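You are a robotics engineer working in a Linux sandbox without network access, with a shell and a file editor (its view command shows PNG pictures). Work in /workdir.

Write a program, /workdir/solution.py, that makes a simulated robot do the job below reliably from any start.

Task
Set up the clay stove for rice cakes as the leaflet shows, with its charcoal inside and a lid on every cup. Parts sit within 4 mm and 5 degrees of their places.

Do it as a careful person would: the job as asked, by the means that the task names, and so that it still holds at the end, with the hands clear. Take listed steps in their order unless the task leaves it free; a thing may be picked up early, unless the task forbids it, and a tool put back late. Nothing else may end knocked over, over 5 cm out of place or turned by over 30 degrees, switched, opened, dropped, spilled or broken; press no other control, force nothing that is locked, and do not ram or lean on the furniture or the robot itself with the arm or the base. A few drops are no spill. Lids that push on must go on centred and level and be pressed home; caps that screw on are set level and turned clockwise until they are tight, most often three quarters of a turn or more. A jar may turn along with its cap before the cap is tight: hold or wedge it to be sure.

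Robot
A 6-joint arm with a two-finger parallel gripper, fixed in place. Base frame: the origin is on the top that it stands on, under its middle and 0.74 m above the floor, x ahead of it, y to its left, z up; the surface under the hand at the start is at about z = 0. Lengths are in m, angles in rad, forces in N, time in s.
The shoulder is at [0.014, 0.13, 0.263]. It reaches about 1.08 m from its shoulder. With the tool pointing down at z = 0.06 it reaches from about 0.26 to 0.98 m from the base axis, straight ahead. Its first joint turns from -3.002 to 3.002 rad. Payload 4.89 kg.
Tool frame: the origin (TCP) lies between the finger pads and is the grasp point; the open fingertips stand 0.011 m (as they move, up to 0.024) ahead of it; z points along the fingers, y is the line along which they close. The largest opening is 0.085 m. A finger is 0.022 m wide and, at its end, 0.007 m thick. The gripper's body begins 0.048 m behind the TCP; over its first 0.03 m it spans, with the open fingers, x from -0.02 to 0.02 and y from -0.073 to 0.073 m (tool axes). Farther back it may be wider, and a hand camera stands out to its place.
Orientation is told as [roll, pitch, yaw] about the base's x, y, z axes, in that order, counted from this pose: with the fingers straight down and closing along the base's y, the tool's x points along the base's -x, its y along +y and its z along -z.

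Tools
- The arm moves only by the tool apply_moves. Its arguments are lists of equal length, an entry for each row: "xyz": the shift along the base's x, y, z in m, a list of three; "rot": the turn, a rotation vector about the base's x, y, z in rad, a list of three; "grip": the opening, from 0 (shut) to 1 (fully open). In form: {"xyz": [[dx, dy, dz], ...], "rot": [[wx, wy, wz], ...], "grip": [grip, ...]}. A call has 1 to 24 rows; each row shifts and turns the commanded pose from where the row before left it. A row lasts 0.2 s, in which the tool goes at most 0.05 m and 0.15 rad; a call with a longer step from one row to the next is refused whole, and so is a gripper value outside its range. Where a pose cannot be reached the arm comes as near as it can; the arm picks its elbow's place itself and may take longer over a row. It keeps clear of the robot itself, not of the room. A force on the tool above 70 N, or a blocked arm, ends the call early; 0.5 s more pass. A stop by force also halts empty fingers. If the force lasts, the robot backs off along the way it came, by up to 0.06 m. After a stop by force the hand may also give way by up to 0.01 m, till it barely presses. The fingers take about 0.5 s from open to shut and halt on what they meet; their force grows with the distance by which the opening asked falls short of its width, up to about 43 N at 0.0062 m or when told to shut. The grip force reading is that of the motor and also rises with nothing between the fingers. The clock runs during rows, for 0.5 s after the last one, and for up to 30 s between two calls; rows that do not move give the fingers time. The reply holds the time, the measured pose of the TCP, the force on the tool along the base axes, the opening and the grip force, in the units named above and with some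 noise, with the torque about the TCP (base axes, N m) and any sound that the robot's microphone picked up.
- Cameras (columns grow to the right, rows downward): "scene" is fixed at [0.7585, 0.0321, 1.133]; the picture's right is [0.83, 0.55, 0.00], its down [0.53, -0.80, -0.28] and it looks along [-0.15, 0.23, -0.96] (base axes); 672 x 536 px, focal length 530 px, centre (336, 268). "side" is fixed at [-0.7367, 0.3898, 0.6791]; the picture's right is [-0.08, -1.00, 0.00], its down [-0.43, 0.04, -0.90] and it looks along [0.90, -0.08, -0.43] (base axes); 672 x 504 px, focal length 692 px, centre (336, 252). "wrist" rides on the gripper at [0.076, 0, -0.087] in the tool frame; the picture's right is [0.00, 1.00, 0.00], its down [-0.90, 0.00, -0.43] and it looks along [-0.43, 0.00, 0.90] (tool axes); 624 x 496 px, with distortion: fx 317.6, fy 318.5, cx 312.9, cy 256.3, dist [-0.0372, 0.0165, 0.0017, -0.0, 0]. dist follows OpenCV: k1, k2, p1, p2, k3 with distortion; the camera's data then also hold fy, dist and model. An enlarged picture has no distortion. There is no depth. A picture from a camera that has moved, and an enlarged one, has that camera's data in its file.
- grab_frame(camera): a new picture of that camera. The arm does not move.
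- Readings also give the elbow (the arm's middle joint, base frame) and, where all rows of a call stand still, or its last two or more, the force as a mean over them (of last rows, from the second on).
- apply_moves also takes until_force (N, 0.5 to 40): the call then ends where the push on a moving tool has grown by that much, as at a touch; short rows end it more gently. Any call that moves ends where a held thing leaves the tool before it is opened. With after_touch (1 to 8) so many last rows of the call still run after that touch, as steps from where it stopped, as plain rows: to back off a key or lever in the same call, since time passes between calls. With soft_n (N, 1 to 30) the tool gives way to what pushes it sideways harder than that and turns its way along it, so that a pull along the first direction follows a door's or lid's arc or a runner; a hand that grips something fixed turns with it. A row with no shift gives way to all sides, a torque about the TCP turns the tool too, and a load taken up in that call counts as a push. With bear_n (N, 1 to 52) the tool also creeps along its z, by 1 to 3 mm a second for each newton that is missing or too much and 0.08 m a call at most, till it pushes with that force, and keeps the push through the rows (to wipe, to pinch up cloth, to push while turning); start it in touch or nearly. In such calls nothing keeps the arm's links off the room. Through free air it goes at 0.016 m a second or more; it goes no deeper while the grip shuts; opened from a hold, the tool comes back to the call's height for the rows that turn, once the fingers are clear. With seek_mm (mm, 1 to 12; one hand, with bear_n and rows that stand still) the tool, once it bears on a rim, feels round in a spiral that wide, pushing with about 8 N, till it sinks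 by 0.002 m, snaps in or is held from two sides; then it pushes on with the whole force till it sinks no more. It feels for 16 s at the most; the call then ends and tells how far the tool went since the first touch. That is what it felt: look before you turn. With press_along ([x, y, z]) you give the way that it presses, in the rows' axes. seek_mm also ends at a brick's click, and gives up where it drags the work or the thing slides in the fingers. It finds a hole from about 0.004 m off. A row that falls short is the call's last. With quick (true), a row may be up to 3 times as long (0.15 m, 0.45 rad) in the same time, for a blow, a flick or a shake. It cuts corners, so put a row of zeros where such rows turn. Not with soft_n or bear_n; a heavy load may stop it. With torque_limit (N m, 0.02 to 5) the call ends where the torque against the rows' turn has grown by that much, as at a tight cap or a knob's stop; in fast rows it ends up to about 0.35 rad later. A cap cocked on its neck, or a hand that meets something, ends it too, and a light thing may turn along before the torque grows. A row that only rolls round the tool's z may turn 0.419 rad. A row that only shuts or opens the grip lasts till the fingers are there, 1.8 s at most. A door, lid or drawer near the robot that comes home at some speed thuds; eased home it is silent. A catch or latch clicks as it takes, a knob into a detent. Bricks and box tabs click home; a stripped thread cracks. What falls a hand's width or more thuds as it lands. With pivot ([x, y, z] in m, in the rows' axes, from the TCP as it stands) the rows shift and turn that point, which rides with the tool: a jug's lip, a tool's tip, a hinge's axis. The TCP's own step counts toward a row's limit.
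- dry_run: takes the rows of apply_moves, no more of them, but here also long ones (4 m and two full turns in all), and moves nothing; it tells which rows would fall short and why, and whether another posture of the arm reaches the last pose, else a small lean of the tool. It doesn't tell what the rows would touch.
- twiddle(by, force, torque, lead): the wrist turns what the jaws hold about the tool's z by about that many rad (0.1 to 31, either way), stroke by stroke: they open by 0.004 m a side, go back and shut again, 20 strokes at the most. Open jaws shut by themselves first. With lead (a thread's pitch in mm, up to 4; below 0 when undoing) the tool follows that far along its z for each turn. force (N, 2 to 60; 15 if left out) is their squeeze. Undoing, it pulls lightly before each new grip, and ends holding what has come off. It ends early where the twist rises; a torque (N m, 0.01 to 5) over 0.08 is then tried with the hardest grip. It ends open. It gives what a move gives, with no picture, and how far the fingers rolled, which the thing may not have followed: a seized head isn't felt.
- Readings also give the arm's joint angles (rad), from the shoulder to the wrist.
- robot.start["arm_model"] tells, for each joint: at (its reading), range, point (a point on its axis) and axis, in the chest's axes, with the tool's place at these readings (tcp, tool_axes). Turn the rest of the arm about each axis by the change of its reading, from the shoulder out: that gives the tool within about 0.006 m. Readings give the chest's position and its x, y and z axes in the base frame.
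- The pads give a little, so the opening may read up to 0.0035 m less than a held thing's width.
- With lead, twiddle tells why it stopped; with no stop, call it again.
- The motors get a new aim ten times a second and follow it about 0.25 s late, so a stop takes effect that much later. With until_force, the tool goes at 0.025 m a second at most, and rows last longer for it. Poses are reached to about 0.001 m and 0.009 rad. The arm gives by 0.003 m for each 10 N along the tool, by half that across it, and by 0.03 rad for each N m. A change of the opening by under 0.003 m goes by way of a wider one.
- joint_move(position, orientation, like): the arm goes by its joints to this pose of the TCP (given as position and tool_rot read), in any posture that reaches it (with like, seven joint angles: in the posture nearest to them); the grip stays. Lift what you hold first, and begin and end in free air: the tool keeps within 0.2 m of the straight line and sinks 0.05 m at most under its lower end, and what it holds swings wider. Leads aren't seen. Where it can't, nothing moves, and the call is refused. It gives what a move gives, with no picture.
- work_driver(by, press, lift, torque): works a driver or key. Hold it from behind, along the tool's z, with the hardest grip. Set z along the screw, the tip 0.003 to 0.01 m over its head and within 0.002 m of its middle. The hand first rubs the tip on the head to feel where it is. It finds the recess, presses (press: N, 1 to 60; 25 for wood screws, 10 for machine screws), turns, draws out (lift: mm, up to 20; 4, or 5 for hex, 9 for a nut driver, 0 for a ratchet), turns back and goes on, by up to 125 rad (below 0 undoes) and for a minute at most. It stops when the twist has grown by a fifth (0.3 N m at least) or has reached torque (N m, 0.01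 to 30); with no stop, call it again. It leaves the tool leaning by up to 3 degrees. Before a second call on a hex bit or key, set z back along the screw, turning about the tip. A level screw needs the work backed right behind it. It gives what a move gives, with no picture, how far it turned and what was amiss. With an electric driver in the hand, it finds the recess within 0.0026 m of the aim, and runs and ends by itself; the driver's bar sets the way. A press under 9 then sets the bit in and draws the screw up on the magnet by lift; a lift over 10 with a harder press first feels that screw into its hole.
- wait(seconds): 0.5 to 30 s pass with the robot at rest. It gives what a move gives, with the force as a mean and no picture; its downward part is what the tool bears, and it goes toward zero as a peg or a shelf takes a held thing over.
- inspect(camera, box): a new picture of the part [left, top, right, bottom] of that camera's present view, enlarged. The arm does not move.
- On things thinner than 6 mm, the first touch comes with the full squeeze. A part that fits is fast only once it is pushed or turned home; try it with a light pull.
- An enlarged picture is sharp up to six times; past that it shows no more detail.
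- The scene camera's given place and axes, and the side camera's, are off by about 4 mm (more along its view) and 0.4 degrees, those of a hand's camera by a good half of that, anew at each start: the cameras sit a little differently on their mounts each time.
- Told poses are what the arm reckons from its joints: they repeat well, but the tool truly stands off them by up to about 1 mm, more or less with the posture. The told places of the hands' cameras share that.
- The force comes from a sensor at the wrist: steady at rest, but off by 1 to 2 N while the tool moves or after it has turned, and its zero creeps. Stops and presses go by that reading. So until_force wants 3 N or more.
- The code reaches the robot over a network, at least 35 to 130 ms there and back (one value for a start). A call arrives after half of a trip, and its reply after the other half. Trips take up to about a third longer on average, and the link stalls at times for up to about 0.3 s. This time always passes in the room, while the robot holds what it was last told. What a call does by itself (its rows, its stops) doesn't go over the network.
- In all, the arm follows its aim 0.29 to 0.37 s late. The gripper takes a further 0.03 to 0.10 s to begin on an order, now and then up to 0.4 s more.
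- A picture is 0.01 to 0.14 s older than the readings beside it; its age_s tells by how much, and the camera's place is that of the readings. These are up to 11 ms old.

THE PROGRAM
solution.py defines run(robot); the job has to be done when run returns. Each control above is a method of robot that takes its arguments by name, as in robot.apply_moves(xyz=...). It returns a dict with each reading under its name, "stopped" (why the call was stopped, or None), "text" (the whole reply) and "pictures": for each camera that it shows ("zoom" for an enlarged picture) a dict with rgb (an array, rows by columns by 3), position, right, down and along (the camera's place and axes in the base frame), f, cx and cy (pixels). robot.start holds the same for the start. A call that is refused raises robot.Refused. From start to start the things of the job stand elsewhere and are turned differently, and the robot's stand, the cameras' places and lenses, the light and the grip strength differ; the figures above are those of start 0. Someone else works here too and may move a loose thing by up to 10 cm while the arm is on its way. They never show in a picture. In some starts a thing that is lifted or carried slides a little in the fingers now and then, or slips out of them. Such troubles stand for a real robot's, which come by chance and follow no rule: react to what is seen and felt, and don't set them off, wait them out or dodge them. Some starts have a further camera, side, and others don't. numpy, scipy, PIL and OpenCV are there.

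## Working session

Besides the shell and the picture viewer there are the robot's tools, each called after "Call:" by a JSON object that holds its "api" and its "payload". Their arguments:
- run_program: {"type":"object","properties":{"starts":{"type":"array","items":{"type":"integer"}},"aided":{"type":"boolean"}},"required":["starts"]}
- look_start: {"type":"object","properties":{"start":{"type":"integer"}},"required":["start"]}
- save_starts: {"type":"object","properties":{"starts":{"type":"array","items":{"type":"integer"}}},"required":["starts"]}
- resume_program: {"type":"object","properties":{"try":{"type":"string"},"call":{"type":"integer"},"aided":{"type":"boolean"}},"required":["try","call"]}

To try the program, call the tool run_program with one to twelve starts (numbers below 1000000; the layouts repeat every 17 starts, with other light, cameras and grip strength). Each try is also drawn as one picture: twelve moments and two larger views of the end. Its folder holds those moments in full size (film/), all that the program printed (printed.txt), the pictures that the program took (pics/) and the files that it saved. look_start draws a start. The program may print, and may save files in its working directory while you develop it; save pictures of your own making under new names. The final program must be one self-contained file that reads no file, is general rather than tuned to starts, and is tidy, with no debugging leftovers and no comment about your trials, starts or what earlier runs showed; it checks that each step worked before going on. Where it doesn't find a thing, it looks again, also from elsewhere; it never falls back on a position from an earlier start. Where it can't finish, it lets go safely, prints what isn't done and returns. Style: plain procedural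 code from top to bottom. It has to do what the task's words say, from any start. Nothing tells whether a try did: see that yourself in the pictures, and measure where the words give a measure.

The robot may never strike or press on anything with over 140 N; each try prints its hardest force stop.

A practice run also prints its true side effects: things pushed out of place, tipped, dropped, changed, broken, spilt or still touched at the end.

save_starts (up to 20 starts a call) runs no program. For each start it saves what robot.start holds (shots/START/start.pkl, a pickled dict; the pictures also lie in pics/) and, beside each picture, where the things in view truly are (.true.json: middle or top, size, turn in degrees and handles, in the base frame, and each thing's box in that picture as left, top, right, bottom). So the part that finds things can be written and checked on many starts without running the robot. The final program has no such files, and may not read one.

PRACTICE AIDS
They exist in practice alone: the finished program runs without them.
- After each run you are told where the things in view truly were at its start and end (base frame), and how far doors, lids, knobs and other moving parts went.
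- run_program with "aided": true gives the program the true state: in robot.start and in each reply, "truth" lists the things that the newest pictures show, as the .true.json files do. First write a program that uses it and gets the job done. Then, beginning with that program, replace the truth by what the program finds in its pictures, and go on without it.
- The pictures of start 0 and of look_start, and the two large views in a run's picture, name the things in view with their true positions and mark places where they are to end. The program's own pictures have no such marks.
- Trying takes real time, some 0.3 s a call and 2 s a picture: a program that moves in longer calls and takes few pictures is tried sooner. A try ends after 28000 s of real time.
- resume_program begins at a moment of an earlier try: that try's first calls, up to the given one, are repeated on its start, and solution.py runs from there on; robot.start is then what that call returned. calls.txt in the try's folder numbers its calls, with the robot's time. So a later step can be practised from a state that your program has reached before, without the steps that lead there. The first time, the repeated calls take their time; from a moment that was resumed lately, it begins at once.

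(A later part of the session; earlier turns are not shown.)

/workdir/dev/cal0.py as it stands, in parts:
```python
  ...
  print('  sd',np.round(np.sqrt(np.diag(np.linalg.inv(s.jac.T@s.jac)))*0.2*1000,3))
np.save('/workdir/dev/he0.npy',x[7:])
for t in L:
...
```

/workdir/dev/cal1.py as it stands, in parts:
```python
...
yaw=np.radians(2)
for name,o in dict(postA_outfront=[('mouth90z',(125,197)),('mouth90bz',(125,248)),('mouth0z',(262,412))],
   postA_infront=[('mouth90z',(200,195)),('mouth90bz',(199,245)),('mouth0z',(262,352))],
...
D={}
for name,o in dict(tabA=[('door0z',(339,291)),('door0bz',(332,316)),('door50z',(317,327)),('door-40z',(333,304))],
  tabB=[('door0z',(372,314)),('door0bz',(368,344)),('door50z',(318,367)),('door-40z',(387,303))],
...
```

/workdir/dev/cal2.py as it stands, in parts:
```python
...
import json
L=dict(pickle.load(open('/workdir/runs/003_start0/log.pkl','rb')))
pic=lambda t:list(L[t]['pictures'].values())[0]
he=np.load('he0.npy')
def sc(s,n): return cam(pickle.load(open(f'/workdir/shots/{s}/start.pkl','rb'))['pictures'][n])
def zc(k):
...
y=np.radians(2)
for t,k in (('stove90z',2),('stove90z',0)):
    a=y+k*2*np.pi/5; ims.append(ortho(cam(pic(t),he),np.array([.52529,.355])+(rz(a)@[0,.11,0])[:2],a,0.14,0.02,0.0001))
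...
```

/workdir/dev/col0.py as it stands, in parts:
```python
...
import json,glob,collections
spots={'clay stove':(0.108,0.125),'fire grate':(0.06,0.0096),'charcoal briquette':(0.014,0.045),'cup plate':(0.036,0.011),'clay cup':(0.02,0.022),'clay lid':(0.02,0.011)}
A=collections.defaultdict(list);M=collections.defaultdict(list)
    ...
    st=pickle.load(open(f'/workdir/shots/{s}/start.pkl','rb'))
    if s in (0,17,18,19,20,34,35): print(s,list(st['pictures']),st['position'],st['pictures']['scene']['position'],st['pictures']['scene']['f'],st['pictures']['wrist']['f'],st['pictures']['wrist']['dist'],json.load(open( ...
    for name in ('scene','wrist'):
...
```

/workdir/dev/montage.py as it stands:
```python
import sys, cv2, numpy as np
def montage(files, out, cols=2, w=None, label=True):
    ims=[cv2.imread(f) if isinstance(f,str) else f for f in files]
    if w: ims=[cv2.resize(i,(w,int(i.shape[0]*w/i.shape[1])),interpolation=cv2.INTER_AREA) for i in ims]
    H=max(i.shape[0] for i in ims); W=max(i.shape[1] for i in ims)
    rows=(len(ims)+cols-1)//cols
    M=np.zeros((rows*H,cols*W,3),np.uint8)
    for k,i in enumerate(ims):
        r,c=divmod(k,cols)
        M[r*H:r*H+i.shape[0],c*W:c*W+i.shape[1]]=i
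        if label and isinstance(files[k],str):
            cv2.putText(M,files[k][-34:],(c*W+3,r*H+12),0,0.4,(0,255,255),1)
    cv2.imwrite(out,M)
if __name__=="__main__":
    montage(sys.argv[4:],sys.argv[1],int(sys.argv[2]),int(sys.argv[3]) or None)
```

View /tmp/m1.png

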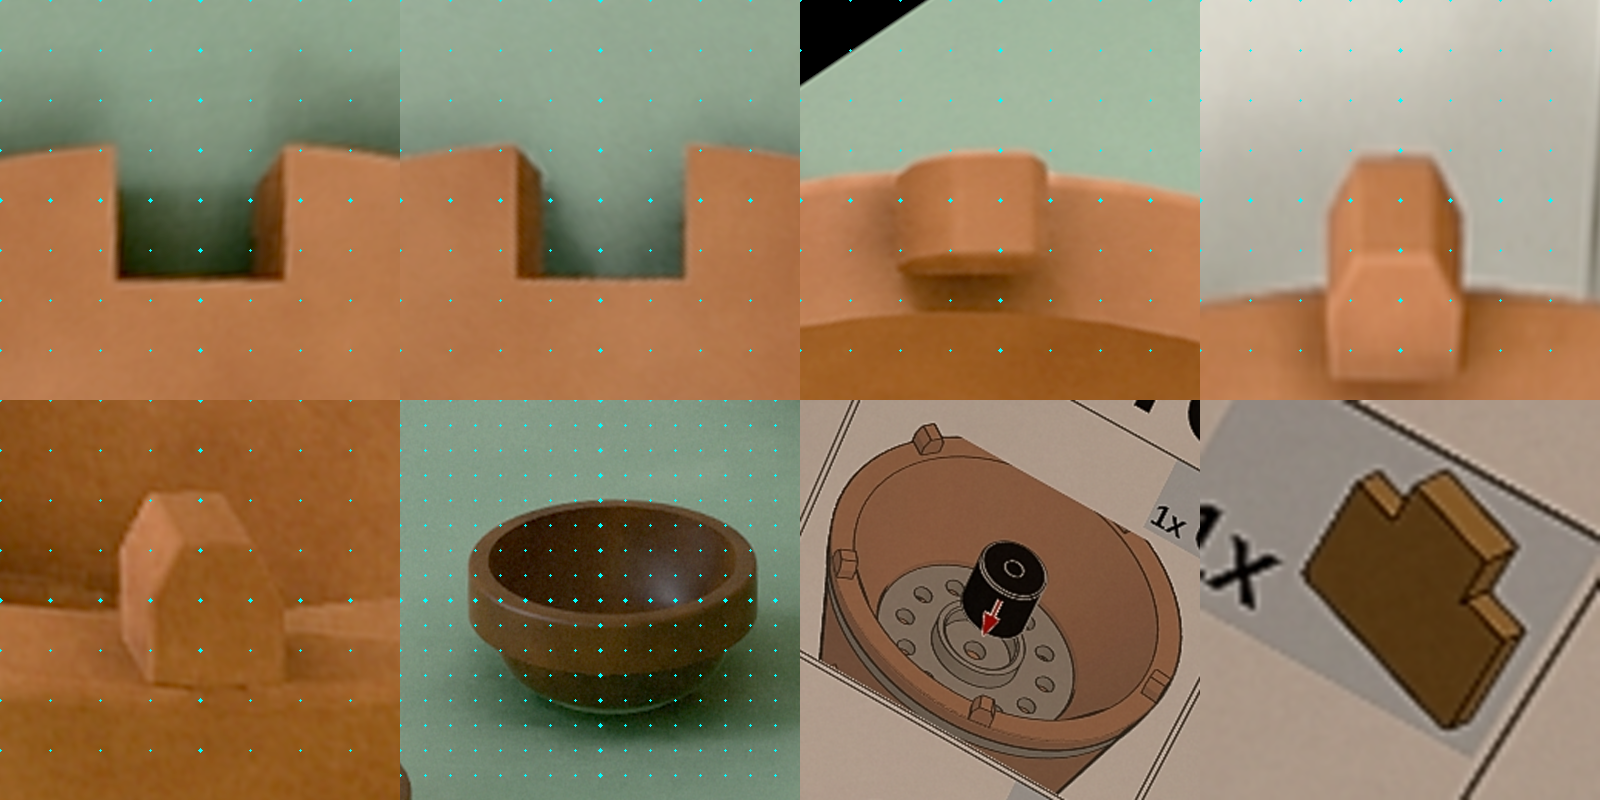

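```bash
cd /workdir/dev; python3 - <<'EOF'
import numpy as np
U=np.array([(927,430),(845,556),(984,702),(1156,678)],float); a=np.radians([162,234,306,18])
X=np.c_[109.6*np.cos(a),109.6*np.sin(a),np.ones(4)]
M=np.linalg.lstsq(X,U,rcond=None)[0]; print(np.round(X@M-U,1))
H=(np.array([(946,583),(923,595),(905,617),(906,646),(1044,653),(1044,684),(1026,707)])-[974,650])@np.linalg.inv(M[:2])
print(np.round(np.hypot(*H.T)),np.round(np.degrees(np.arctan2(H[:,1],H[:,0]))))
EOF
mkdir -p src; cat > src/10_shapes.py <<'EOF'
"""Sets up the clay rice cake stove: grate, charcoal, door, cup plate, six cups, six lids.

Parts are found by colour and measured by fitting their edges to the wrist camera's pictures:
on the table, in the fingers, and again where they were put. Lengths are in m, angles in rad,
and poses are 4 x 4 matrices in the base frame. A part's origin is the middle of its foot.
"""
from types import SimpleNamespace as Record

import cv2
import numpy as np
from scipy.optimize import least_squares
from scipy.spatial.transform import Rotation

MM = 0.001
DEG = np.pi / 180
TURN = 2 * np.pi
UP = np.array([0.0, 0.0, 1.0])
FINGERS_DOWN = np.diag([-1.0, 1.0, -1.0, 1.0])


class Trouble(Exception):
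    """A step did not work."""


# ---------------------------------------------------------------- poses

def frame(xyz=(0, 0, 0), yaw=0.0, pitch=0.0, roll=0.0):
    cy, cp, cr = np.cos([yaw, pitch, roll])
    sy, sp, sr = np.sin([yaw, pitch, roll])
    return np.array([[cy * cp, cy * sp * sr - sy * cr, cy * sp * cr + sy * sr, xyz[0]],
                     [sy * cp, sy * sp * sr + cy * cr, sy * sp * cr - cy * sr, xyz[1]],
                     [-sp, cp * sr, cp * cr, xyz[2]],
                     [0, 0, 0, 1.0]])


def nudge(step):
    """The pose made of a shift and a rotation vector."""
    pose = frame(step[:3])
    pose[:3, :3] = cv2.Rodrigues(np.asarray(step[3:], float))[0]
    return pose


def inverse(pose):
    return np.linalg.inv(pose)


def carried(pose, points):
    return np.asarray(points, float) @ pose[:3, :3].T + pose[:3, 3]


def raised(pose, height):
    return frame((0, 0, height)) @ pose


def unit(vectors):
    return vectors / np.maximum(np.linalg.norm(vectors, axis=-1, keepdims=True), 1e-12)


def wrapped(angle, period=TURN):
    return (angle + period / 2) % period - period / 2


def yaw_of(pose):
    return np.arctan2(pose[1, 0], pose[0, 0])


def tilt_of(pose):
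    return np.arccos(np.clip(pose[2, 2], -1, 1))


def apart(one, other):
    """Level distance between two poses."""
    return np.linalg.norm(one[:2, 3] - other[:2, 3])


def turn_between(one, other):
    return Rotation.from_matrix(other[:3, :3] @ one[:3, :3].T).as_rotvec()


# ---------------------------------------------------------------- shapes of the parts
# A shape is a table of edge points, written in mm. A row holds the point, the edge's direction,
# the normals of its two faces, its rounding, and whether it shows other than as an outline.

def edge_rows(points, along, one, other, rounding, crease):
    count = len(points)
    vectors = [np.broadcast_to(v, (count, 3)) for v in (along, one, other)]
    return np.column_stack([points * MM, *vectors, np.full(count, rounding * MM), np.full(count, crease)])


def ring(radius, z, one, other, at=(0, 0), rounding=0.0, crease=True, count=48):
    """A level circle. Its faces' normals are in degrees: 0 outward, 90 up, 180 inward, -90 down."""
    angles = np.arange(count) * TURN / count
    out = np.column_stack([np.cos(angles), np.sin(angles), np.zeros(count)])
    faces = [np.cos(slope * DEG) * out + np.sin(slope * DEG) * UP for slope in (one, other)]
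    return edge_rows(radius * out + [*at, z], np.cross(UP, out), *faces, rounding, crease)


def line(start, end, one, other, rounding=0.0, crease=True):
    start, end = np.array(start, float), np.array(end, float)
    count = max(2, int(np.linalg.norm(end - start) / 2))
    points = start + np.outer((np.arange(count) + 0.5) / count, end - start)
    return edge_rows(points, unit(end - start), one, other, rounding, crease)


def block(low, high, rounding=0.0, sides=True):
    """The edges of a box, or those of its top alone."""
    corner = {-1: np.array(low, float) + rounding, 1: np.array(high, float) - rounding}
    axes, edges = np.eye(3), []
    for run, first, second in ((0, 1, 2), (1, 0, 2), (2, 0, 1)):
        for a, b in ((-1, -1), (-1, 1), (1, -1), (1, 1)):
            if sides or (second == 2 and b == 1):
                foot = axes[first] * corner[a] + axes[second] * corner[b]
                ends = [foot + axes[run] * corner[end] for end in (-1, 1)]
                edges.append(line(*ends, a * axes[first], b * axes[second], rounding))
    return np.vstack(edges)


def posed(shape, pose):
    rows = shape.copy()
    rows[:, :12] = (shape[:, :12].reshape(-1, 3) @ pose[:3, :3].T).reshape(-1, 12)
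    rows[:, :3] += pose[:3, 3]
    return rows


def five_times(*edges):
    return np.vstack([posed(np.vstack(edges), frame(yaw=k * TURN / 5)) for k in range(5)])


def circle_of(count, radius, first=0.0):
    angles = first + np.arange(count) * TURN / count
    return radius * np.column_stack([np.cos(angles), np.sin(angles)])


CUP_HOLES = np.vstack([[0, 0], circle_of(5, 72, -90 * DEG)])
STOVE_RIM = np.vstack([
    ring(100, 125, 90, 160, count=90),
    ring(113.5, 122.5, 90, -20, rounding=2.5, crease=False, count=90),
    five_times(block((-3.7, 104.5, 125), (3.7, 114.7, 140), sides=False),
               *[line((6.8 * s, 104.5, 134), (6.8 * s, 114.7, 134), (s, 0, 0), (0.89 * s, 0, 0.45), crease=False)
                 for s in (-1, 1)])])
STOVE_MOUTH = np.vstack([
    block((26, -147, 12), (41, -138.8, 52), 0.5, sides=False),
    block((-41, -147, 12), (-26, -138.8, 52), 0.5, sides=False),
    line((-41, -129.4, 52), (41, -129.4, 52), (0, -1, 0), UP),
    *[line((32.2 * s, -138.8, 52), (32.2 * s, -129.4, 52), (-s, 0, 0), UP) for s in (-1, 1)],
    *[line((40.5 * s, -138, 51.5), (40.5 * s, -112, 51.5), (s, 0, 0), UP, 0.5) for s in (-1, 1)],
    line((-40, -146.5, 0.5), (40, -146.5, 0.5), (0, -1, 0), -UP, 0.5)])
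GRATE = np.vstack([
    ring(65.5, 9.6, 90, 0, count=72), ring(65.5, 0, 0, -90, count=72),
    ring(29, 24, 90, 0), ring(23.5, 22, 135, 180), ring(7, 9.6, 90, 180, count=12),
    *[ring(6, 9.6, 90, 180, at, count=10) for at in circle_of(12, 48)]])
CHARCOAL = np.vstack([
    ring(22, 43.5, 45, 0, crease=False), ring(22, 1.5, 0, -45), ring(6, 45, 90, 180, count=20)])
DOOR = np.vstack([block((-31, -3.7, 0), (31, 3.7, 44), 0.7), block((-15, -5.5, 44), (15, 5.5, 64), 1.8)])
PLATE = np.vstack([
    ring(116, 11, 90, 0, count=110), ring(116, 0, 0, -90, count=110),
    *[ring(26.5, z, face, 180, at, count=32) for at in CUP_HOLES for z, face in ((11, 90), (0, -90))],
    five_times(line((-8.5, 102.1, 11), (8.5, 102.1, 11), (0, 1, 0), UP),
               *[line((8.5 * s, 102.1, 11), (8.5 * s, 115.7, 11), (-s, 0, 0), UP) for s in (-1, 1)])])
CUP = np.vstack([
    ring(28, 23, 90, 0, rounding=1.0, crease=False), ring(25, 24, 90, 170), ring(28.5, 14, 0, -80, rounding=0.5)])
LID = np.vstack([
    ring(29, 9.1, 80, 0), ring(29, 6, 0, -90),
    ring(7, 31, 90, 40, count=16), ring(8.5, 29, 40, 0, count=16)])
EOF
cat > src/20_seeing.py <<'EOF'


# ---------------------------------------------------------------- pictures

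def told_camera(picture):
    u, _, v = np.linalg.svd(np.column_stack([picture["right"], picture["down"], picture["along"]]))
    pose = frame(picture["position"])
    pose[:3, :3] = u @ v
    return pose


def make_view(picture, camera, hand=None, gap=0.0):
    """A picture with its lens, its camera's pose and, for the wrist camera, the hand's pose."""
    return Record(rgb=np.asarray(picture["rgb"], np.float32), camera=camera, hand=hand, gap=gap,
                  focal=np.array([picture["f"], picture.get("fy", picture["f"])]),
                  centre=np.array([picture["cx"], picture["cy"]]) - 0.5,
                  dist=np.array(picture.get("dist", np.zeros(5)), float), edges=None, colours=None)


def project(view, points):
    local = (np.asarray(points) - view.camera[:3, 3]) @ view.camera[:3, :3]
    flat = np.clip(local[..., :2] / np.maximum(local[..., 2:], 1e-6), -3, 3)
    if view.dist.any():
        k1, k2, p1, p2, k3 = view.dist
        x, y = flat[..., 0], flat[..., 1]
        r = x * x + y * y
        scale = 1 + r * (k1 + r * (k2 + r * k3))
        flat = np.stack([x * scale + 2 * p1 * x * y + p2 * (r + 2 * x * x),
                         y * scale + 2 * p2 * x * y + p1 * (r + 2 * y * y)], -1)
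    return flat * view.focal + view.centre


def fingertip(gap):
    """How far the fingertips stand ahead of the TCP at this opening."""
    return np.sqrt(0.057 ** 2 - (gap / 2 - 0.006) ** 2) - 0.0325


def in_sight(view, points):
    """Which points lie within the picture and not behind the fingers."""
    pixels = project(view, points)
    seen = ((pixels > 3) & (pixels < np.array(view.rgb.shape[1::-1]) - 4)).all(-1)
    if view.hand is not None:
        eye, local = (carried(inverse(view.hand), p) for p in (view.camera[:3, 3], points))
        tip = fingertip(view.gap) + MM
        for face in (0.011, 0.0, -0.011):
            share = (eye[0] - face) / np.maximum(eye[0] - local[..., 0], 1e-6)
            _, y, z = np.moveaxis(eye + share[..., None] * (local - eye), -1, 0)
            out = abs(y) - view.gap / 2
            finger = (z < tip) & (out > -MM) & (out < 0.012 + 0.8 * (tip - z))
            seen &= ~((share < 1) & (finger | (z < -0.045)))
    return seen


def sample(image, pixels):
    pixels = pixels.astype(np.float32)
    return cv2.remap(image, pixels[..., 0], pixels[..., 1], cv2.INTER_LINEAR, borderMode=cv2.BORDER_REPLICATE)


# ---------------------------------------------------------------- measuring by edges

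def edge_maps(view):
    """The smoothed picture and, for eight directions, each pixel's distance to such an edge."""
    if view.edges is None:
        smooth = cv2.GaussianBlur(view.rgb, (0, 0), 1.1)
        level = cv2.GaussianBlur(view.rgb.mean(2), (0, 0), 3.0) + 15
        dx, dy = (cv2.Sobel(smooth, cv2.CV_32F, *way, scale=125) / level[..., None] for way in ((1, 0), (0, 1)))
        channel = (dx * dx + dy * dy).argmax(2)[..., None]
        dx, dy = (np.take_along_axis(d, channel, 2)[..., 0] for d in (dx, dy))
        faint = max(9.0, 3 * float(np.median(np.hypot(dx, dy))))
        found = cv2.Canny((10 * dx).astype(np.int16), (10 * dy).astype(np.int16),
                          10 * faint, 20 * faint, L2gradient=True) > 0
        way = np.arctan2(dy, dx)
        maps = [cv2.distanceTransform((~found | (abs(wrapped(way - k * np.pi / 8, np.pi)) > 0.42)).astype(np.uint8),
                                      cv2.DIST_L2, 3) for k in range(8)]
        view.edges = Record(smooth=smooth, level=level, faint=faint / 1000, distance=np.minimum(maps, 99))
    return view.edges


def outline(view, shape, pose):
    """The shape's edge points that the view shows, in its own frame, and their normals in the picture."""
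    rows = posed(shape, pose)
    points, along, one, other = (rows[:, k:k + 3] for k in (0, 3, 6, 9))
    sight = unit(view.camera[:3, 3] - points)
    first, second = (one * sight).sum(1) > 0.03, (other * sight).sum(1) > 0.03
    side = unit(np.cross(along, sight))
    side *= np.sign((side * (one + other)).sum(1))[:, None]
    points = points + rows[:, 12:13] * np.where((first != second)[:, None], side, unit(one + other))
    shown = ((first != second) | (first & second & (rows[:, 13] > 0))) & in_sight(view, points)
    points, along = points[shown], along[shown]
    way = unit(project(view, points + 1e-4 * along) - project(view, points))
    return carried(inverse(pose), points), way[:, ::-1] * [1, -1]


def edge_distances(view, points, normals):
    distance = edge_maps(view).distance
    ways = np.round(np.arctan2(normals[:, 1], normals[:, 0]) * 8 / np.pi).astype(int) % 8
    pixels = np.clip(np.round(project(view, points)).astype(int), 0, np.array(distance.shape[:0:-1]) - 1)
    return distance[ways, pixels[..., 1], pixels[..., 0]]


def support(view, shape, pose):
    """The share of the shape's visible edges that the picture bears out."""
    points, normals = outline(view, shape, pose)
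    if len(points) < 20:
        return 0.0
    return float((edge_distances(view, carried(pose, points), normals) < 2.1).mean())


def nearest_edges(view, shape, pose, reach):
    """Pairs the shape's edge points with the picture's edges, to a fraction of a pixel."""
    points, normals = outline(view, shape, pose)
    if len(points) == 0:
        return points, normals, normals
    maps, pixels = edge_maps(view), project(view, carried(pose, points))
    steps = np.arange(-reach - 1, reach + 1.1)
    track = pixels[:, None] + normals[:, None] * steps[:, None]
    aside = (normals[:, ::-1] * [1, -1])[:, None]
    colours = sum(sample(maps.smooth, track + k * aside) for k in (-1.5, 0, 1.5)) / 3
    slope = np.linalg.norm(np.gradient(colours, axis=1), axis=2) / sample(maps.level, pixels[:, None])
    before, here, after = slope[:, :-2], slope[:, 1:-1], slope[:, 2:]
    worth = ((here >= before) & (here > after) & (here > maps.faint)) * np.sqrt(here)
    worth = worth * np.exp(-2 * (steps[1:-1] / reach) ** 2)
    best = np.arange(len(points)), worth.argmax(1)
    bend = np.minimum(before[best] - 2 * here[best] + after[best], -1e-9)
    offsets = steps[1:-1][best[1]] + 0.5 * (before[best] - after[best]) / bend
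    found = worth[best] > 0
    return points[found], normals[found], (pixels + normals * offsets[:, None])[found]


def misses(view, pose, pairs):
    points, normals, pixels = pairs
    return ((project(view, carried(pose, points)) - pixels) * normals).sum(1)


def fit(view, shape, guess, spans, axes=None):
    """The pose near the guess that best matches the picture's edges, and its support.

    The spans tell how far it may shift along and turn about the axes (the guess's own by default).
    """
    axes = guess if axes is None else axes
    spans, inner = np.array(spans, float), inverse(axes) @ guess
    pixel = np.linalg.norm(guess[:3, 3] - view.camera[:3, 3]) / view.focal[0]
    lever = np.linalg.norm(shape[:, :2], axis=1).mean()
    blur = max(spans[:3].max(), lever * spans[3:].max()) / pixel / 10
    dice = np.random.default_rng(0)
    trials = np.vstack([np.zeros(6), dice.uniform(-1, 1, (1200, 6))])

    def pose_at(share):
        return axes @ nudge(share * spans) @ inner

    for scatter in (0.15, 0.07, 0.03, 0.015, 0.0):
        points, normals = outline(view, shape, pose_at(trials[0]))
        if len(points) < 20:
            return guess, 0.0
        few = slice(None, None, 1 + len(points) // 260)
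        turns = axes[:3, :3] @ Rotation.from_rotvec(trials[:, 3:] * spans[3:]).as_matrix()
        places = carried(inner, points[few]) @ turns.transpose(0, 2, 1)
        places += carried(axes, trials[:, :3] * spans[:3])[:, None]
        scores = (1 / (1 + (edge_distances(view, places, normals[few]) / max(blur, 1.5)) ** 2)).mean(1)
        best = trials[np.argsort(0.005 * (trials ** 2).sum(1) - scores)[:15]]
        trials = np.vstack([best, np.repeat(best, 35, 0) + scatter * dice.normal(size=(525, 6))])
        blur /= 1.8
    share = trials[0]
    for reach in (4, 3, 2):
        pairs = nearest_edges(view, shape, pose_at(share), reach)
        share = least_squares(lambda s: np.append(misses(view, pose_at(s), pairs), 0.5 * s),
                              share, loss="cauchy", f_scale=0.25 * reach, max_nfev=15).x
    return pose_at(share), support(view, shape, pose_at(share))


def spans_of(level, up=0.0, tilt=0.0, yaw=0.0):
    """Spans for fit, from mm and degrees."""
    return level * MM, level * MM, up * MM, tilt * DEG, tilt * DEG, yaw * DEG


def best_fit(view, shape, guesses, spans):
    pose, _ = max((fit(view, shape, guess, spans) for guess in guesses), key=lambda found: found[1])
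    return pose, support(view, shape, pose)


# ---------------------------------------------------------------- finding by colour

CELL = 0.003
GRID = np.stack(np.meshgrid(np.arange(-0.45, 1.25, CELL), np.arange(-0.85, 0.95, CELL)), -1)


def colour_masks(rig, view):
    """Which pixels have each material's colour. Colours are taken relative to the green table top."""
    if view.colours is None:
        red, green, blue = np.moveaxis(np.log(cv2.GaussianBlur(view.rgb, (0, 0), 0.8) + 6), 2, 0)
        tones = np.stack([red - green, green - blue, green], -1)
        greenish = (red - green < -0.04) & (green - blue > 0.04) & (green > np.log(50))
        on_wrist = view.hand is not None
        if greenish.mean() > 0.03:
            rig.table_tone[on_wrist] = np.median(tones[greenish], 0)
        warm, yellow, light = np.moveaxis(tones - rig.table_tone[on_wrist], 2, 0)
        plain = (warm > 0.13) & (warm < 0.42) & (yellow < 0.14)
        masks = dict(table=(abs(warm) < 0.13) & (yellow > -0.18) & (light > -1.5),
                     clay=(warm > 0.6) & (light > -1.15),
                     brown=(warm > 0.45) & (light < -0.95),
                     tan=(warm > 0.3) & (warm < 0.62) & (yellow > 0.14) & (light > -0.95),
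                     black=(warm > 0.1) & (warm < 0.47) & (yellow < 0.28) & (light < -0.9),
                     grey=plain & (light > -0.9) & (light < 0.05),
                     paper=plain & (light > -0.45))
        view.colours = {name: mask.astype(np.float32) for name, mask in masks.items()}
    return view.colours


def from_above(rig, view, height):
    """The colour masks laid on the grid at this height, and which cells the view shows."""
    points = np.dstack([GRID, np.full(GRID.shape[:2], height)])
    pixels, shown = project(view, points), in_sight(view, points).astype(np.float32)
    return {name: sample(mask, pixels) * shown for name, mask in colour_masks(rig, view).items()}, shown


def ring_mean(image, inner, outer):
    reach = int(outer * MM / CELL) + 1
    radii = np.hypot(*np.mgrid[-reach:reach + 1, -reach:reach + 1]) * CELL / MM
    kernel = ((radii >= inner) & (radii <= outer)).astype(np.float32)
    return cv2.filter2D(image, -1, kernel / kernel.sum())


def sightings(rig, view, kind, floor=0.0):
    """Where the view shows a part of this kind standing on that floor: (score, xy), the best first."""
    look = LOOKS[kind]
    masks, shown = from_above(rig, view, floor + look.height * MM)
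    around = masks["table"] if floor == 0 else shown - masks[look.colour]
    score = ring_mean(0.7 * around + 0.3 * (shown - masks[look.colour]), *look.around)
    for zone in look.zones:
        score *= ring_mean(masks[look.colour], *zone)
    if look.middle:
        score *= ring_mean(sum(masks[name] for name in look.middle[0]), *look.middle[1]).clip(0, 1)
    score = cv2.GaussianBlur(score, (0, 0), 1.0)
    found = []
    while score.max() > 0.3:
        cell = np.unravel_index(score.argmax(), score.shape)
        found.append((float(score[cell]), GRID[cell]))
        cv2.circle(score, (int(cell[1]), int(cell[0])), int(1.3 * look.around[0] * MM / CELL), 0, -1)
    return found


# How each kind looks from above, in mm: rings of its colour at a height, and the ring of table around it.
LOOKS = {
    "stove": Record(colour="clay", height=125, zones=[(98, 113)], around=(120, 135),
                    middle=(("clay", "brown"), (0, 95))),
    "plate": Record(colour="clay", height=10, zones=[(30, 42), (102, 113)], around=(121, 133),
                    middle=(("table",), (0, 19))),
    "grate": Record(colour="grey", height=10, zones=[(31, 41), (55, 63)], around=(71, 83), middle=None),
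    "charcoal": Record(colour="black", height=25, zones=[(0, 20)], around=(34, 46), middle=None),
    "cup": Record(colour="brown", height=19, zones=[(0, 27)], around=(34, 43), middle=None),
    "lid": Record(colour="tan", height=9, zones=[(0, 20), (20, 27)], around=(33, 41), middle=None),
    "door": Record(colour="tan", height=22, zones=[(0, 18)], around=(50, 62), middle=None),
}
EOF
cat > vt.py <<'EOF'
import glob,pickle,json,time,sys
exec(''.join(open(f).read() for f in sorted(glob.glob('/workdir/dev/src/*.py'))))
sys.path.insert(0,'/workdir/dev')
from montage import montage
np.set_printoptions(precision=2,suppress=True,linewidth=200)
def overlay(view,shape,pose,txt=''):
    im=(255*(view.rgb[:,:,::-1]/255)**0.75).astype(np.uint8).copy()
    pts,n=outline(view,shape,pose)
    if len(pts):
        P=carried(pose,pts); d=edge_distances(view,P,n)
        for u,k in zip(project(view,P),d): cv2.circle(im,(int(round(u[0]*8)),int(round(u[1]*8))),10,(255,255,0) if k<2.1 else (255,0,255),-1,cv2.LINE_AA,3)
    cv2.putText(im,txt,(3,16),0,0.55,(0,255,255),1); return im
def desc(p): return f"{np.round(p[:3,3]*1000,1)} yaw {yaw_of(p)/DEG:.1f} tilt {tilt_of(p)/DEG:.1f}"
EOF
cat > t1.py <<'EOF'
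from vt import *
L=dict(pickle.load(open('/workdir/runs/003_start0/log.pkl','rb')))
he=np.load('he0.npy')
def V(t):
    p=list(L[t]['pictures'].values())[0]; return make_view(p,told_camera(p)@nudge(he))
ims=[]
for t,sh,g,sp in [('stove90z',STOVE_RIM,frame((.53,.35,0),.1),spans_of(10,0,0,8)),('stove0z',STOVE_RIM,frame((.53,.35,0),.1),spans_of(10,0,0,8)),('stove0',STOVE_RIM,frame((.53,.35,0),.1),spans_of(10,0,0,8)),
   ('mouth90z',STOVE_MOUTH,frame((.526,.354,0),.03),spans_of(4,0,0,2)),('mouth90bz',STOVE_MOUTH,frame((.526,.354,0),.03),spans_of(4,0,0,2)),('mouth0z',STOVE_MOUTH,frame((.526,.354,0),.03),spans_of(4,0,0,2)),
   ('plate0z',PLATE,frame((.215,.41,0),.2),spans_of(10,0,0,18)),('gratez',GRATE,frame((.15,.19,0),0),spans_of(10,0,0,16)),('coalz',CHARCOAL,frame((.275,.2,0)),spans_of(10)),('coal',CHARCOAL,frame((.275,.2,0)),spans_of(10)),
   ('cupz',CUP,frame((.645,.06,0)),spans_of(10)),('cup',CUP,frame((.645,.06,0)),spans_of(10)),('cupz',CUP,frame((.642,.066,0)),spans_of(5,5,10)),('lidz',LID,frame((.8,.37,0)),spans_of(10)),('lid',LID,frame((.8,.37,0)),spans_of(10)),('lidz',LID,frame((.81,.375,0)),spans_of(5,5,10)),
   *[(t,DOOR,frame((.457,.143,0.0085),-.5),spans_of(10,0,0,16)) for t in ('door0z','door0bz','door50z','door-40z')]]:
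    v=V(t); t0=time.time(); p,s=fit(v,sh,g,sp); print(t,desc(p),round(s,2),round(time.time()-t0,2), np.round(carried(p,[0,-.134,0])*1000,2) if 'mouth' in t else '')
    if t in('stove90z','mouth90z','plate0z','gratez','coalz','cupz','lidz','door0bz','door50z') and sp[2]==0: ims.append(overlay(v,sh,p,t))
montage(ims,'/tmp/m1.png',3)
EOF
python3 t1.py
```

```text
[[ 0.6  1.6]
 [-0.9 -2.6]
 [ 0.9  2.6]
 [-0.6 -1.6]]
[51. 47. 47. 47. 48. 48. 48.] [ 155.  180. -150. -121.   60.   30.   -1.]
stove90z [525.3 355.1   0. ] yaw 2.2 tilt 0.0 0.83 0.13 
stove0z [525.5 355.1   0. ] yaw 2.2 tilt 0.0 0.83 0.1 
stove0 [525.5 355.1   0. ] yaw 2.2 tilt 0.0 0.79 0.11 
mouth90z [524.8 355.    0. ] yaw 2.2 tilt 0.0 0.92 0.1 [530.05 221.09   0.  ]
mouth90bz [524.2 355.3   0. ] yaw 2.2 tilt 0.0 0.97 0.1 [529.28 221.38   0.  ]
mouth0z [524.4 355.7   0. ] yaw 2.2 tilt 0.0 0.85 0.1 [529.57 221.84   0.  ]
plate0z [210.3 416.6   0. ] yaw 4.3 tilt 0.0 0.97 0.12 
gratez [147.1 198.    0. ] yaw 8.1 tilt 0.0 1.0 0.1 
coalz [268.2 204.5   0. ] yaw 0.0 tilt 0.0 1.0 0.09 
coal [268.1 204.7   0. ] yaw 0.0 tilt 0.0 1.0 0.09 
cupz [639.2  67.6   0. ] yaw 0.0 tilt 0.0 0.99 0.09 
cup [639.2  67.7   0. ] yaw 0.0 tilt 0.0 1.0 0.11 
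cupz [639.3  67.6  -0.2] yaw -0.0 tilt 0.2 0.99 0.1 
lidz [807.9 376.3   0. ] yaw 0.0 tilt 0.0 0.97 0.1 
lid [807.8 376.3   0. ] yaw 0.0 tilt 0.0 0.97 0.1 
lidz [808.  376.4  -0.1] yaw -0.0 tilt 0.1 0.97 0.1 
door0z [462.  138.5   8.5] yaw -36.5 tilt 0.0 0.61 0.12 
door0bz [461.7 138.2   8.5] yaw -37.5 tilt 0.0 0.61 0.14 
door50z [462.1 138.3   8.5] yaw -38.1 tilt 0.0 0.47 0.13 
door-40z [461.7 137.8   8.5] yaw -38.6 tilt 0.0 0.7 0.12 
```

View /tmp/m1.png

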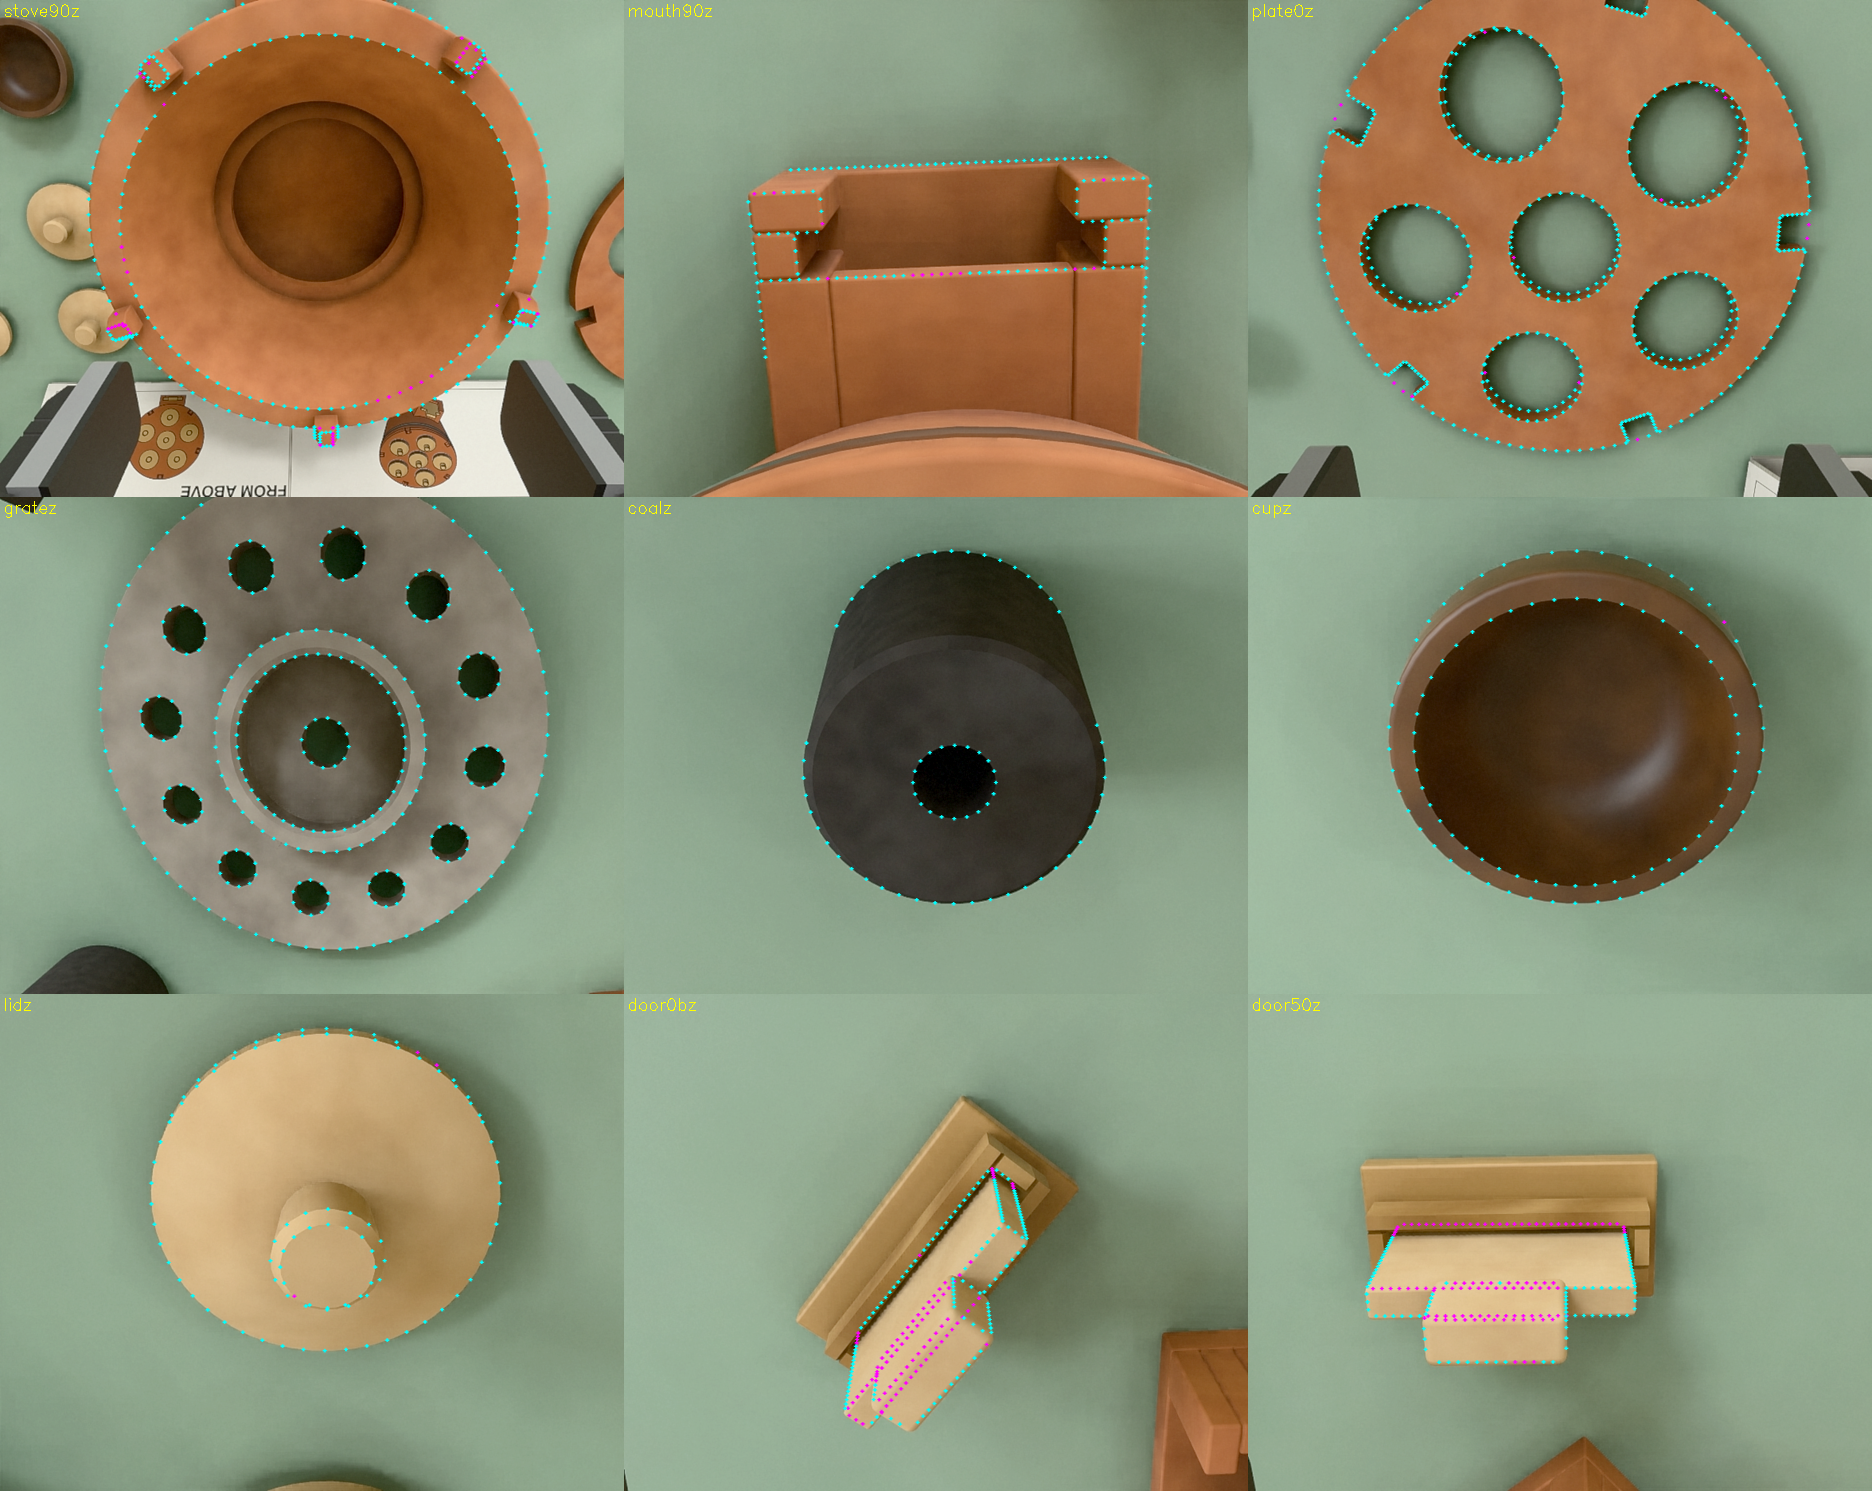

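```bash
cd /workdir/dev; cat > t2.py <<'EOF'
from vt import *
L=dict(pickle.load(open('/workdir/runs/003_start0/log.pkl','rb')))
he=np.load('he0.npy')
def V(t):
    p=list(L[t]['pictures'].values())[0]; return make_view(p,told_camera(p)@nudge(he))
import vt
def line(start, end, one, other, rounding=0.0, crease=True):
    start, end = np.array(start, float), np.array(end, float); count=12
    return edge_rows(start + np.outer((np.arange(count) + 0.5) / count, end - start), unit(end - start), one, other, rounding, crease)
vt.line=line
def dimfit(views,mk,x0,g,free):
    x=np.r_[np.zeros(6),x0]
    pose=lambda x:g@nudge(x[:6]*free*np.array([1e-3]*3+[DEG]*3))
    def allpts(v,sh,p):
        rows = posed(sh, p); points, along, one, other = (rows[:, k:k + 3] for k in (0, 3, 6, 9))
        sight = unit(v.camera[:3, 3] - points); first, second = (one * sight).sum(1) > 0.03, (other * sight).sum(1) > 0.03
        side = unit(np.cross(along, sight)); side *= np.sign((side * (one + other)).sum(1))[:, None]
        return points + rows[:, 12:13] * np.where((first != second)[:, None], side, unit(one + other))
    for reach in (6,4,3,3):
        obs=[]
        for v in views:
            pts,n,px=nearest_edges(v,mk(x[6:]),pose(x),reach); A=allpts(v,mk(x[6:]),pose(x))
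            idx=np.linalg.norm(carried(pose(x),pts)[:,None]-A,axis=2).argmin(1); obs.append((v,idx,n,px))
        def res(x):
            sh=mk(x[6:]); return np.concatenate([((project(v,allpts(v,sh,pose(x))[i])-px)*n).sum(1) for v,i,n,px in obs]+[0.1*(x[6:]-x0)])
        s=least_squares(res,x,loss='cauchy',f_scale=reach/4,diff_step=None); x=s.x
    print(desc(pose(x)),x[:6],x[6:],np.median(abs(s.fun)))
Ds=[V(t) for t in ('door0z','door0bz','door50z','door-40z')]
def door(x):
    a=block((-x[0],-x[1],12),(x[0],x[1],x[2]),0.7); a=a[a[:,2]>0.0135]
    b=block((-x[3],-x[4],x[2]),(x[3],x[4],x[5]),x[6]); b[:,13]=0
    return np.vstack([a,b])
dimfit(Ds,door,[31,3.7,44,15,5.5,64,1.8],frame((.4618,.1383,.008),-37.7*DEG),[1,1,0,1,1,1])
dimfit(Ds,door,[31,3.7,44,15,5.5,64,1.8],frame((.4618,.1383,.008),-37.7*DEG),[1,1,0,0,0,1])
def holder(x):
    b=block((-x[0],-x[1],0),(x[0],x[1],x[2]),0.7); b[:,13]=0; return b
dimfit(Ds,holder,[40,20,8],frame((.4618,.1383,.0),-37.7*DEG),[1,1,0,0,0,1])
def mouth(x):
    a,b,c,d,e,f,h=x
    return np.vstack([
    block((a, -c, 12), (b, -d, h), 0.5, sides=False),
    block((-b, -c, 12), (-a, -d, h), 0.5, sides=False),
    line((-b, -e, h), (b, -e, h), (0, -1, 0), UP),
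    *[line((f * s, -d, h), (f * s, -e, h), (-s, 0, 0), UP) for s in (-1, 1)],
    *[line(((b-.5) * s, -138, h-.5), ((b-.5) * s, -112, h-.5), (s, 0, 0), UP, 0.5) for s in (-1, 1)],
    line((-40, -c+.5, 0.5), (40, -c+.5, 0.5), (0, -1, 0), -UP, 0.5)])
dimfit([V(t) for t in ('mouth90z','mouth90bz','mouth0z')],mouth,[26,41,147,138.8,129.4,32.2,52],frame((.5253,.3551,0),2.2*DEG),[1,0,0,0,0,1])
rig=Record(table_tone={})
names={'stove':'clay stove','plate':'cup plate','grate':'fire grate','charcoal':'charcoal briquette','cup':'clay cup','lid':'clay lid','door':'-'}
res={k:([],[],[]) for k in names}
t0=time.time()
for s in range(0,37):
    st=pickle.load(open(f'/workdir/shots/{s}/start.pkl','rb'))
    for cn in ('scene','wrist'):
        p=st['pictures'][cn]; v=make_view(p,told_camera(p),frame(st['position'])@FINGERS_DOWN if cn=='wrist' else None,0.085)
        T=json.load(open(f'/workdir/shots/{s}/pics/000_scene.true.json'))['things']
        for k,n in names.items():
            tt=[np.array(t['centre'][:2])+([0,0.0155] if k=='stove' else 0) for t in T if t['name']==n]
            for sc,xy in sightings(rig,v,k):
                near=min(T,key=lambda t:np.linalg.norm(xy-t['centre'][:2]))
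                if k=='door':
                    if near['name']!='clay lid': res[k][0].append((round(sc,2),s,cn,*np.round(xy,2)))
                    continue
                d=min([np.linalg.norm(xy-t) for t in tt]+[9])
                if d<0.03: res[k][0].append(sc); res[k][1].append(d*1000)
                else: res[k][2].append((round(sc,2),s,cn,near['name']))
print(time.time()-t0)
for k,(a,b,c) in res.items():
    if k=='door': print(len(a),[(x[0],x[1],x[2]) for x in sorted(a)[:12]],np.median([x[0] for x in a]))
    else: print(k,len(a),np.percentile(a,[5,25,50]),np.percentile(b,[50,95,100]),len(c),sorted(c)[::-1][:5])
EOF
python3 t2.py
```

```text
[462.1 138.2   8. ] yaw -37.4 tilt 0.3 [ 0.31  0.16  0.17  0.3  -0.17  0.25] [31.2   3.78 44.5  15.06  6.05 65.06  1.99] 0.3032206804124395
[461.9 138.1   8. ] yaw -37.6 tilt 0.0 [     0.17     -0.12 -55123.71 112472.22    801.19      0.12] [31.19  3.73 44.57 15.08  6.05 65.01  2.08] 0.33629663500866025
[461.8 138.2   0. ] yaw -37.2 tilt 0.0 [     0.06     -0.07 -30847.94 -38456.33  -8187.57      0.51] [40.01 20.02  7.4 ] 0.31770091613726853
[524.7 355.1   0. ] yaw 2.2 tilt 0.0 [-6.23e-01  1.06e+11 -1.25e+11  5.97e+10  5.84e+10  2.64e-02] [ 26.01  40.47 146.78 139.01 129.46  31.82  52.45] 0.8285753299748341
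42.36332583427429
stove 45 [0.44 0.56 0.72] [ 6.73 13.39 26.2 ] 4 [(0.32, 17, 'scene', 'cup plate'), (0.31, 29, 'scene', 'cup plate'), (0.3, 35, 'scene', 'cup plate'), (0.3, 7, 'scene', 'cup plate')]
plate 38 [0.54 0.69 0.77] [ 5.96 14.76 15.81] 0 []
grate 27 [0.35 0.56 0.67] [ 7.21 15.33 16.28] 2 [(0.34, 9, 'wrist', 'cup plate'), (0.33, 29, 'wrist', 'cup plate')]
charcoal 55 [0.35 0.77 0.91] [ 8.06 21.62 23.09] 231 [(0.86, 4, 'scene', 'clay cup'), (0.73, 15, 'scene', 'cup plate'), (0.72, 5, 'scene', 'charcoal briquette'), (0.69, 13, 'scene', 'charcoal briquette'), (0.68, 14, 'scene', 'charcoal briquette')]
cup 351 [0.53 0.83 0.88] [ 5.39 14.32 28.02] 21 [(0.43, 3, 'wrist', 'charcoal briquette'), (0.42, 29, 'wrist', 'charcoal briquette'), (0.38, 36, 'wrist', 'charcoal briquette'), (0.38, 19, 'wrist', 'charcoal briquette'), (0.37, 18, 'wrist', 'charcoal briquette')]
lid 284 [0.57 0.82 0.86] [ 5.92 14.3  27.17] 52 [(0.63, 13, 'wrist', 'charcoal briquette'), (0.62, 25, 'wrist', 'clay cup'), (0.58, 34, 'wrist', 'charcoal briquette'), (0.58, 22, 'scene', 'charcoal briquette'), (0.58, 20, 'scene', 'charcoal briquette')]
75 [(0.32, 27, 'wrist'), (0.33, 24, 'wrist'), (0.34, 12, 'scene'), (0.35, 33, 'scene'), (0.36, 31, 'scene'), (0.4, 29, 'wrist'), (0.41, 6, 'wrist'), (0.43, 15, 'wrist'), (0.49, 21, 'scene'), (0.54, 2, 'wrist'), (0.57, 7, 'scene'), (0.58, 10, 'scene')] 0.82
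```

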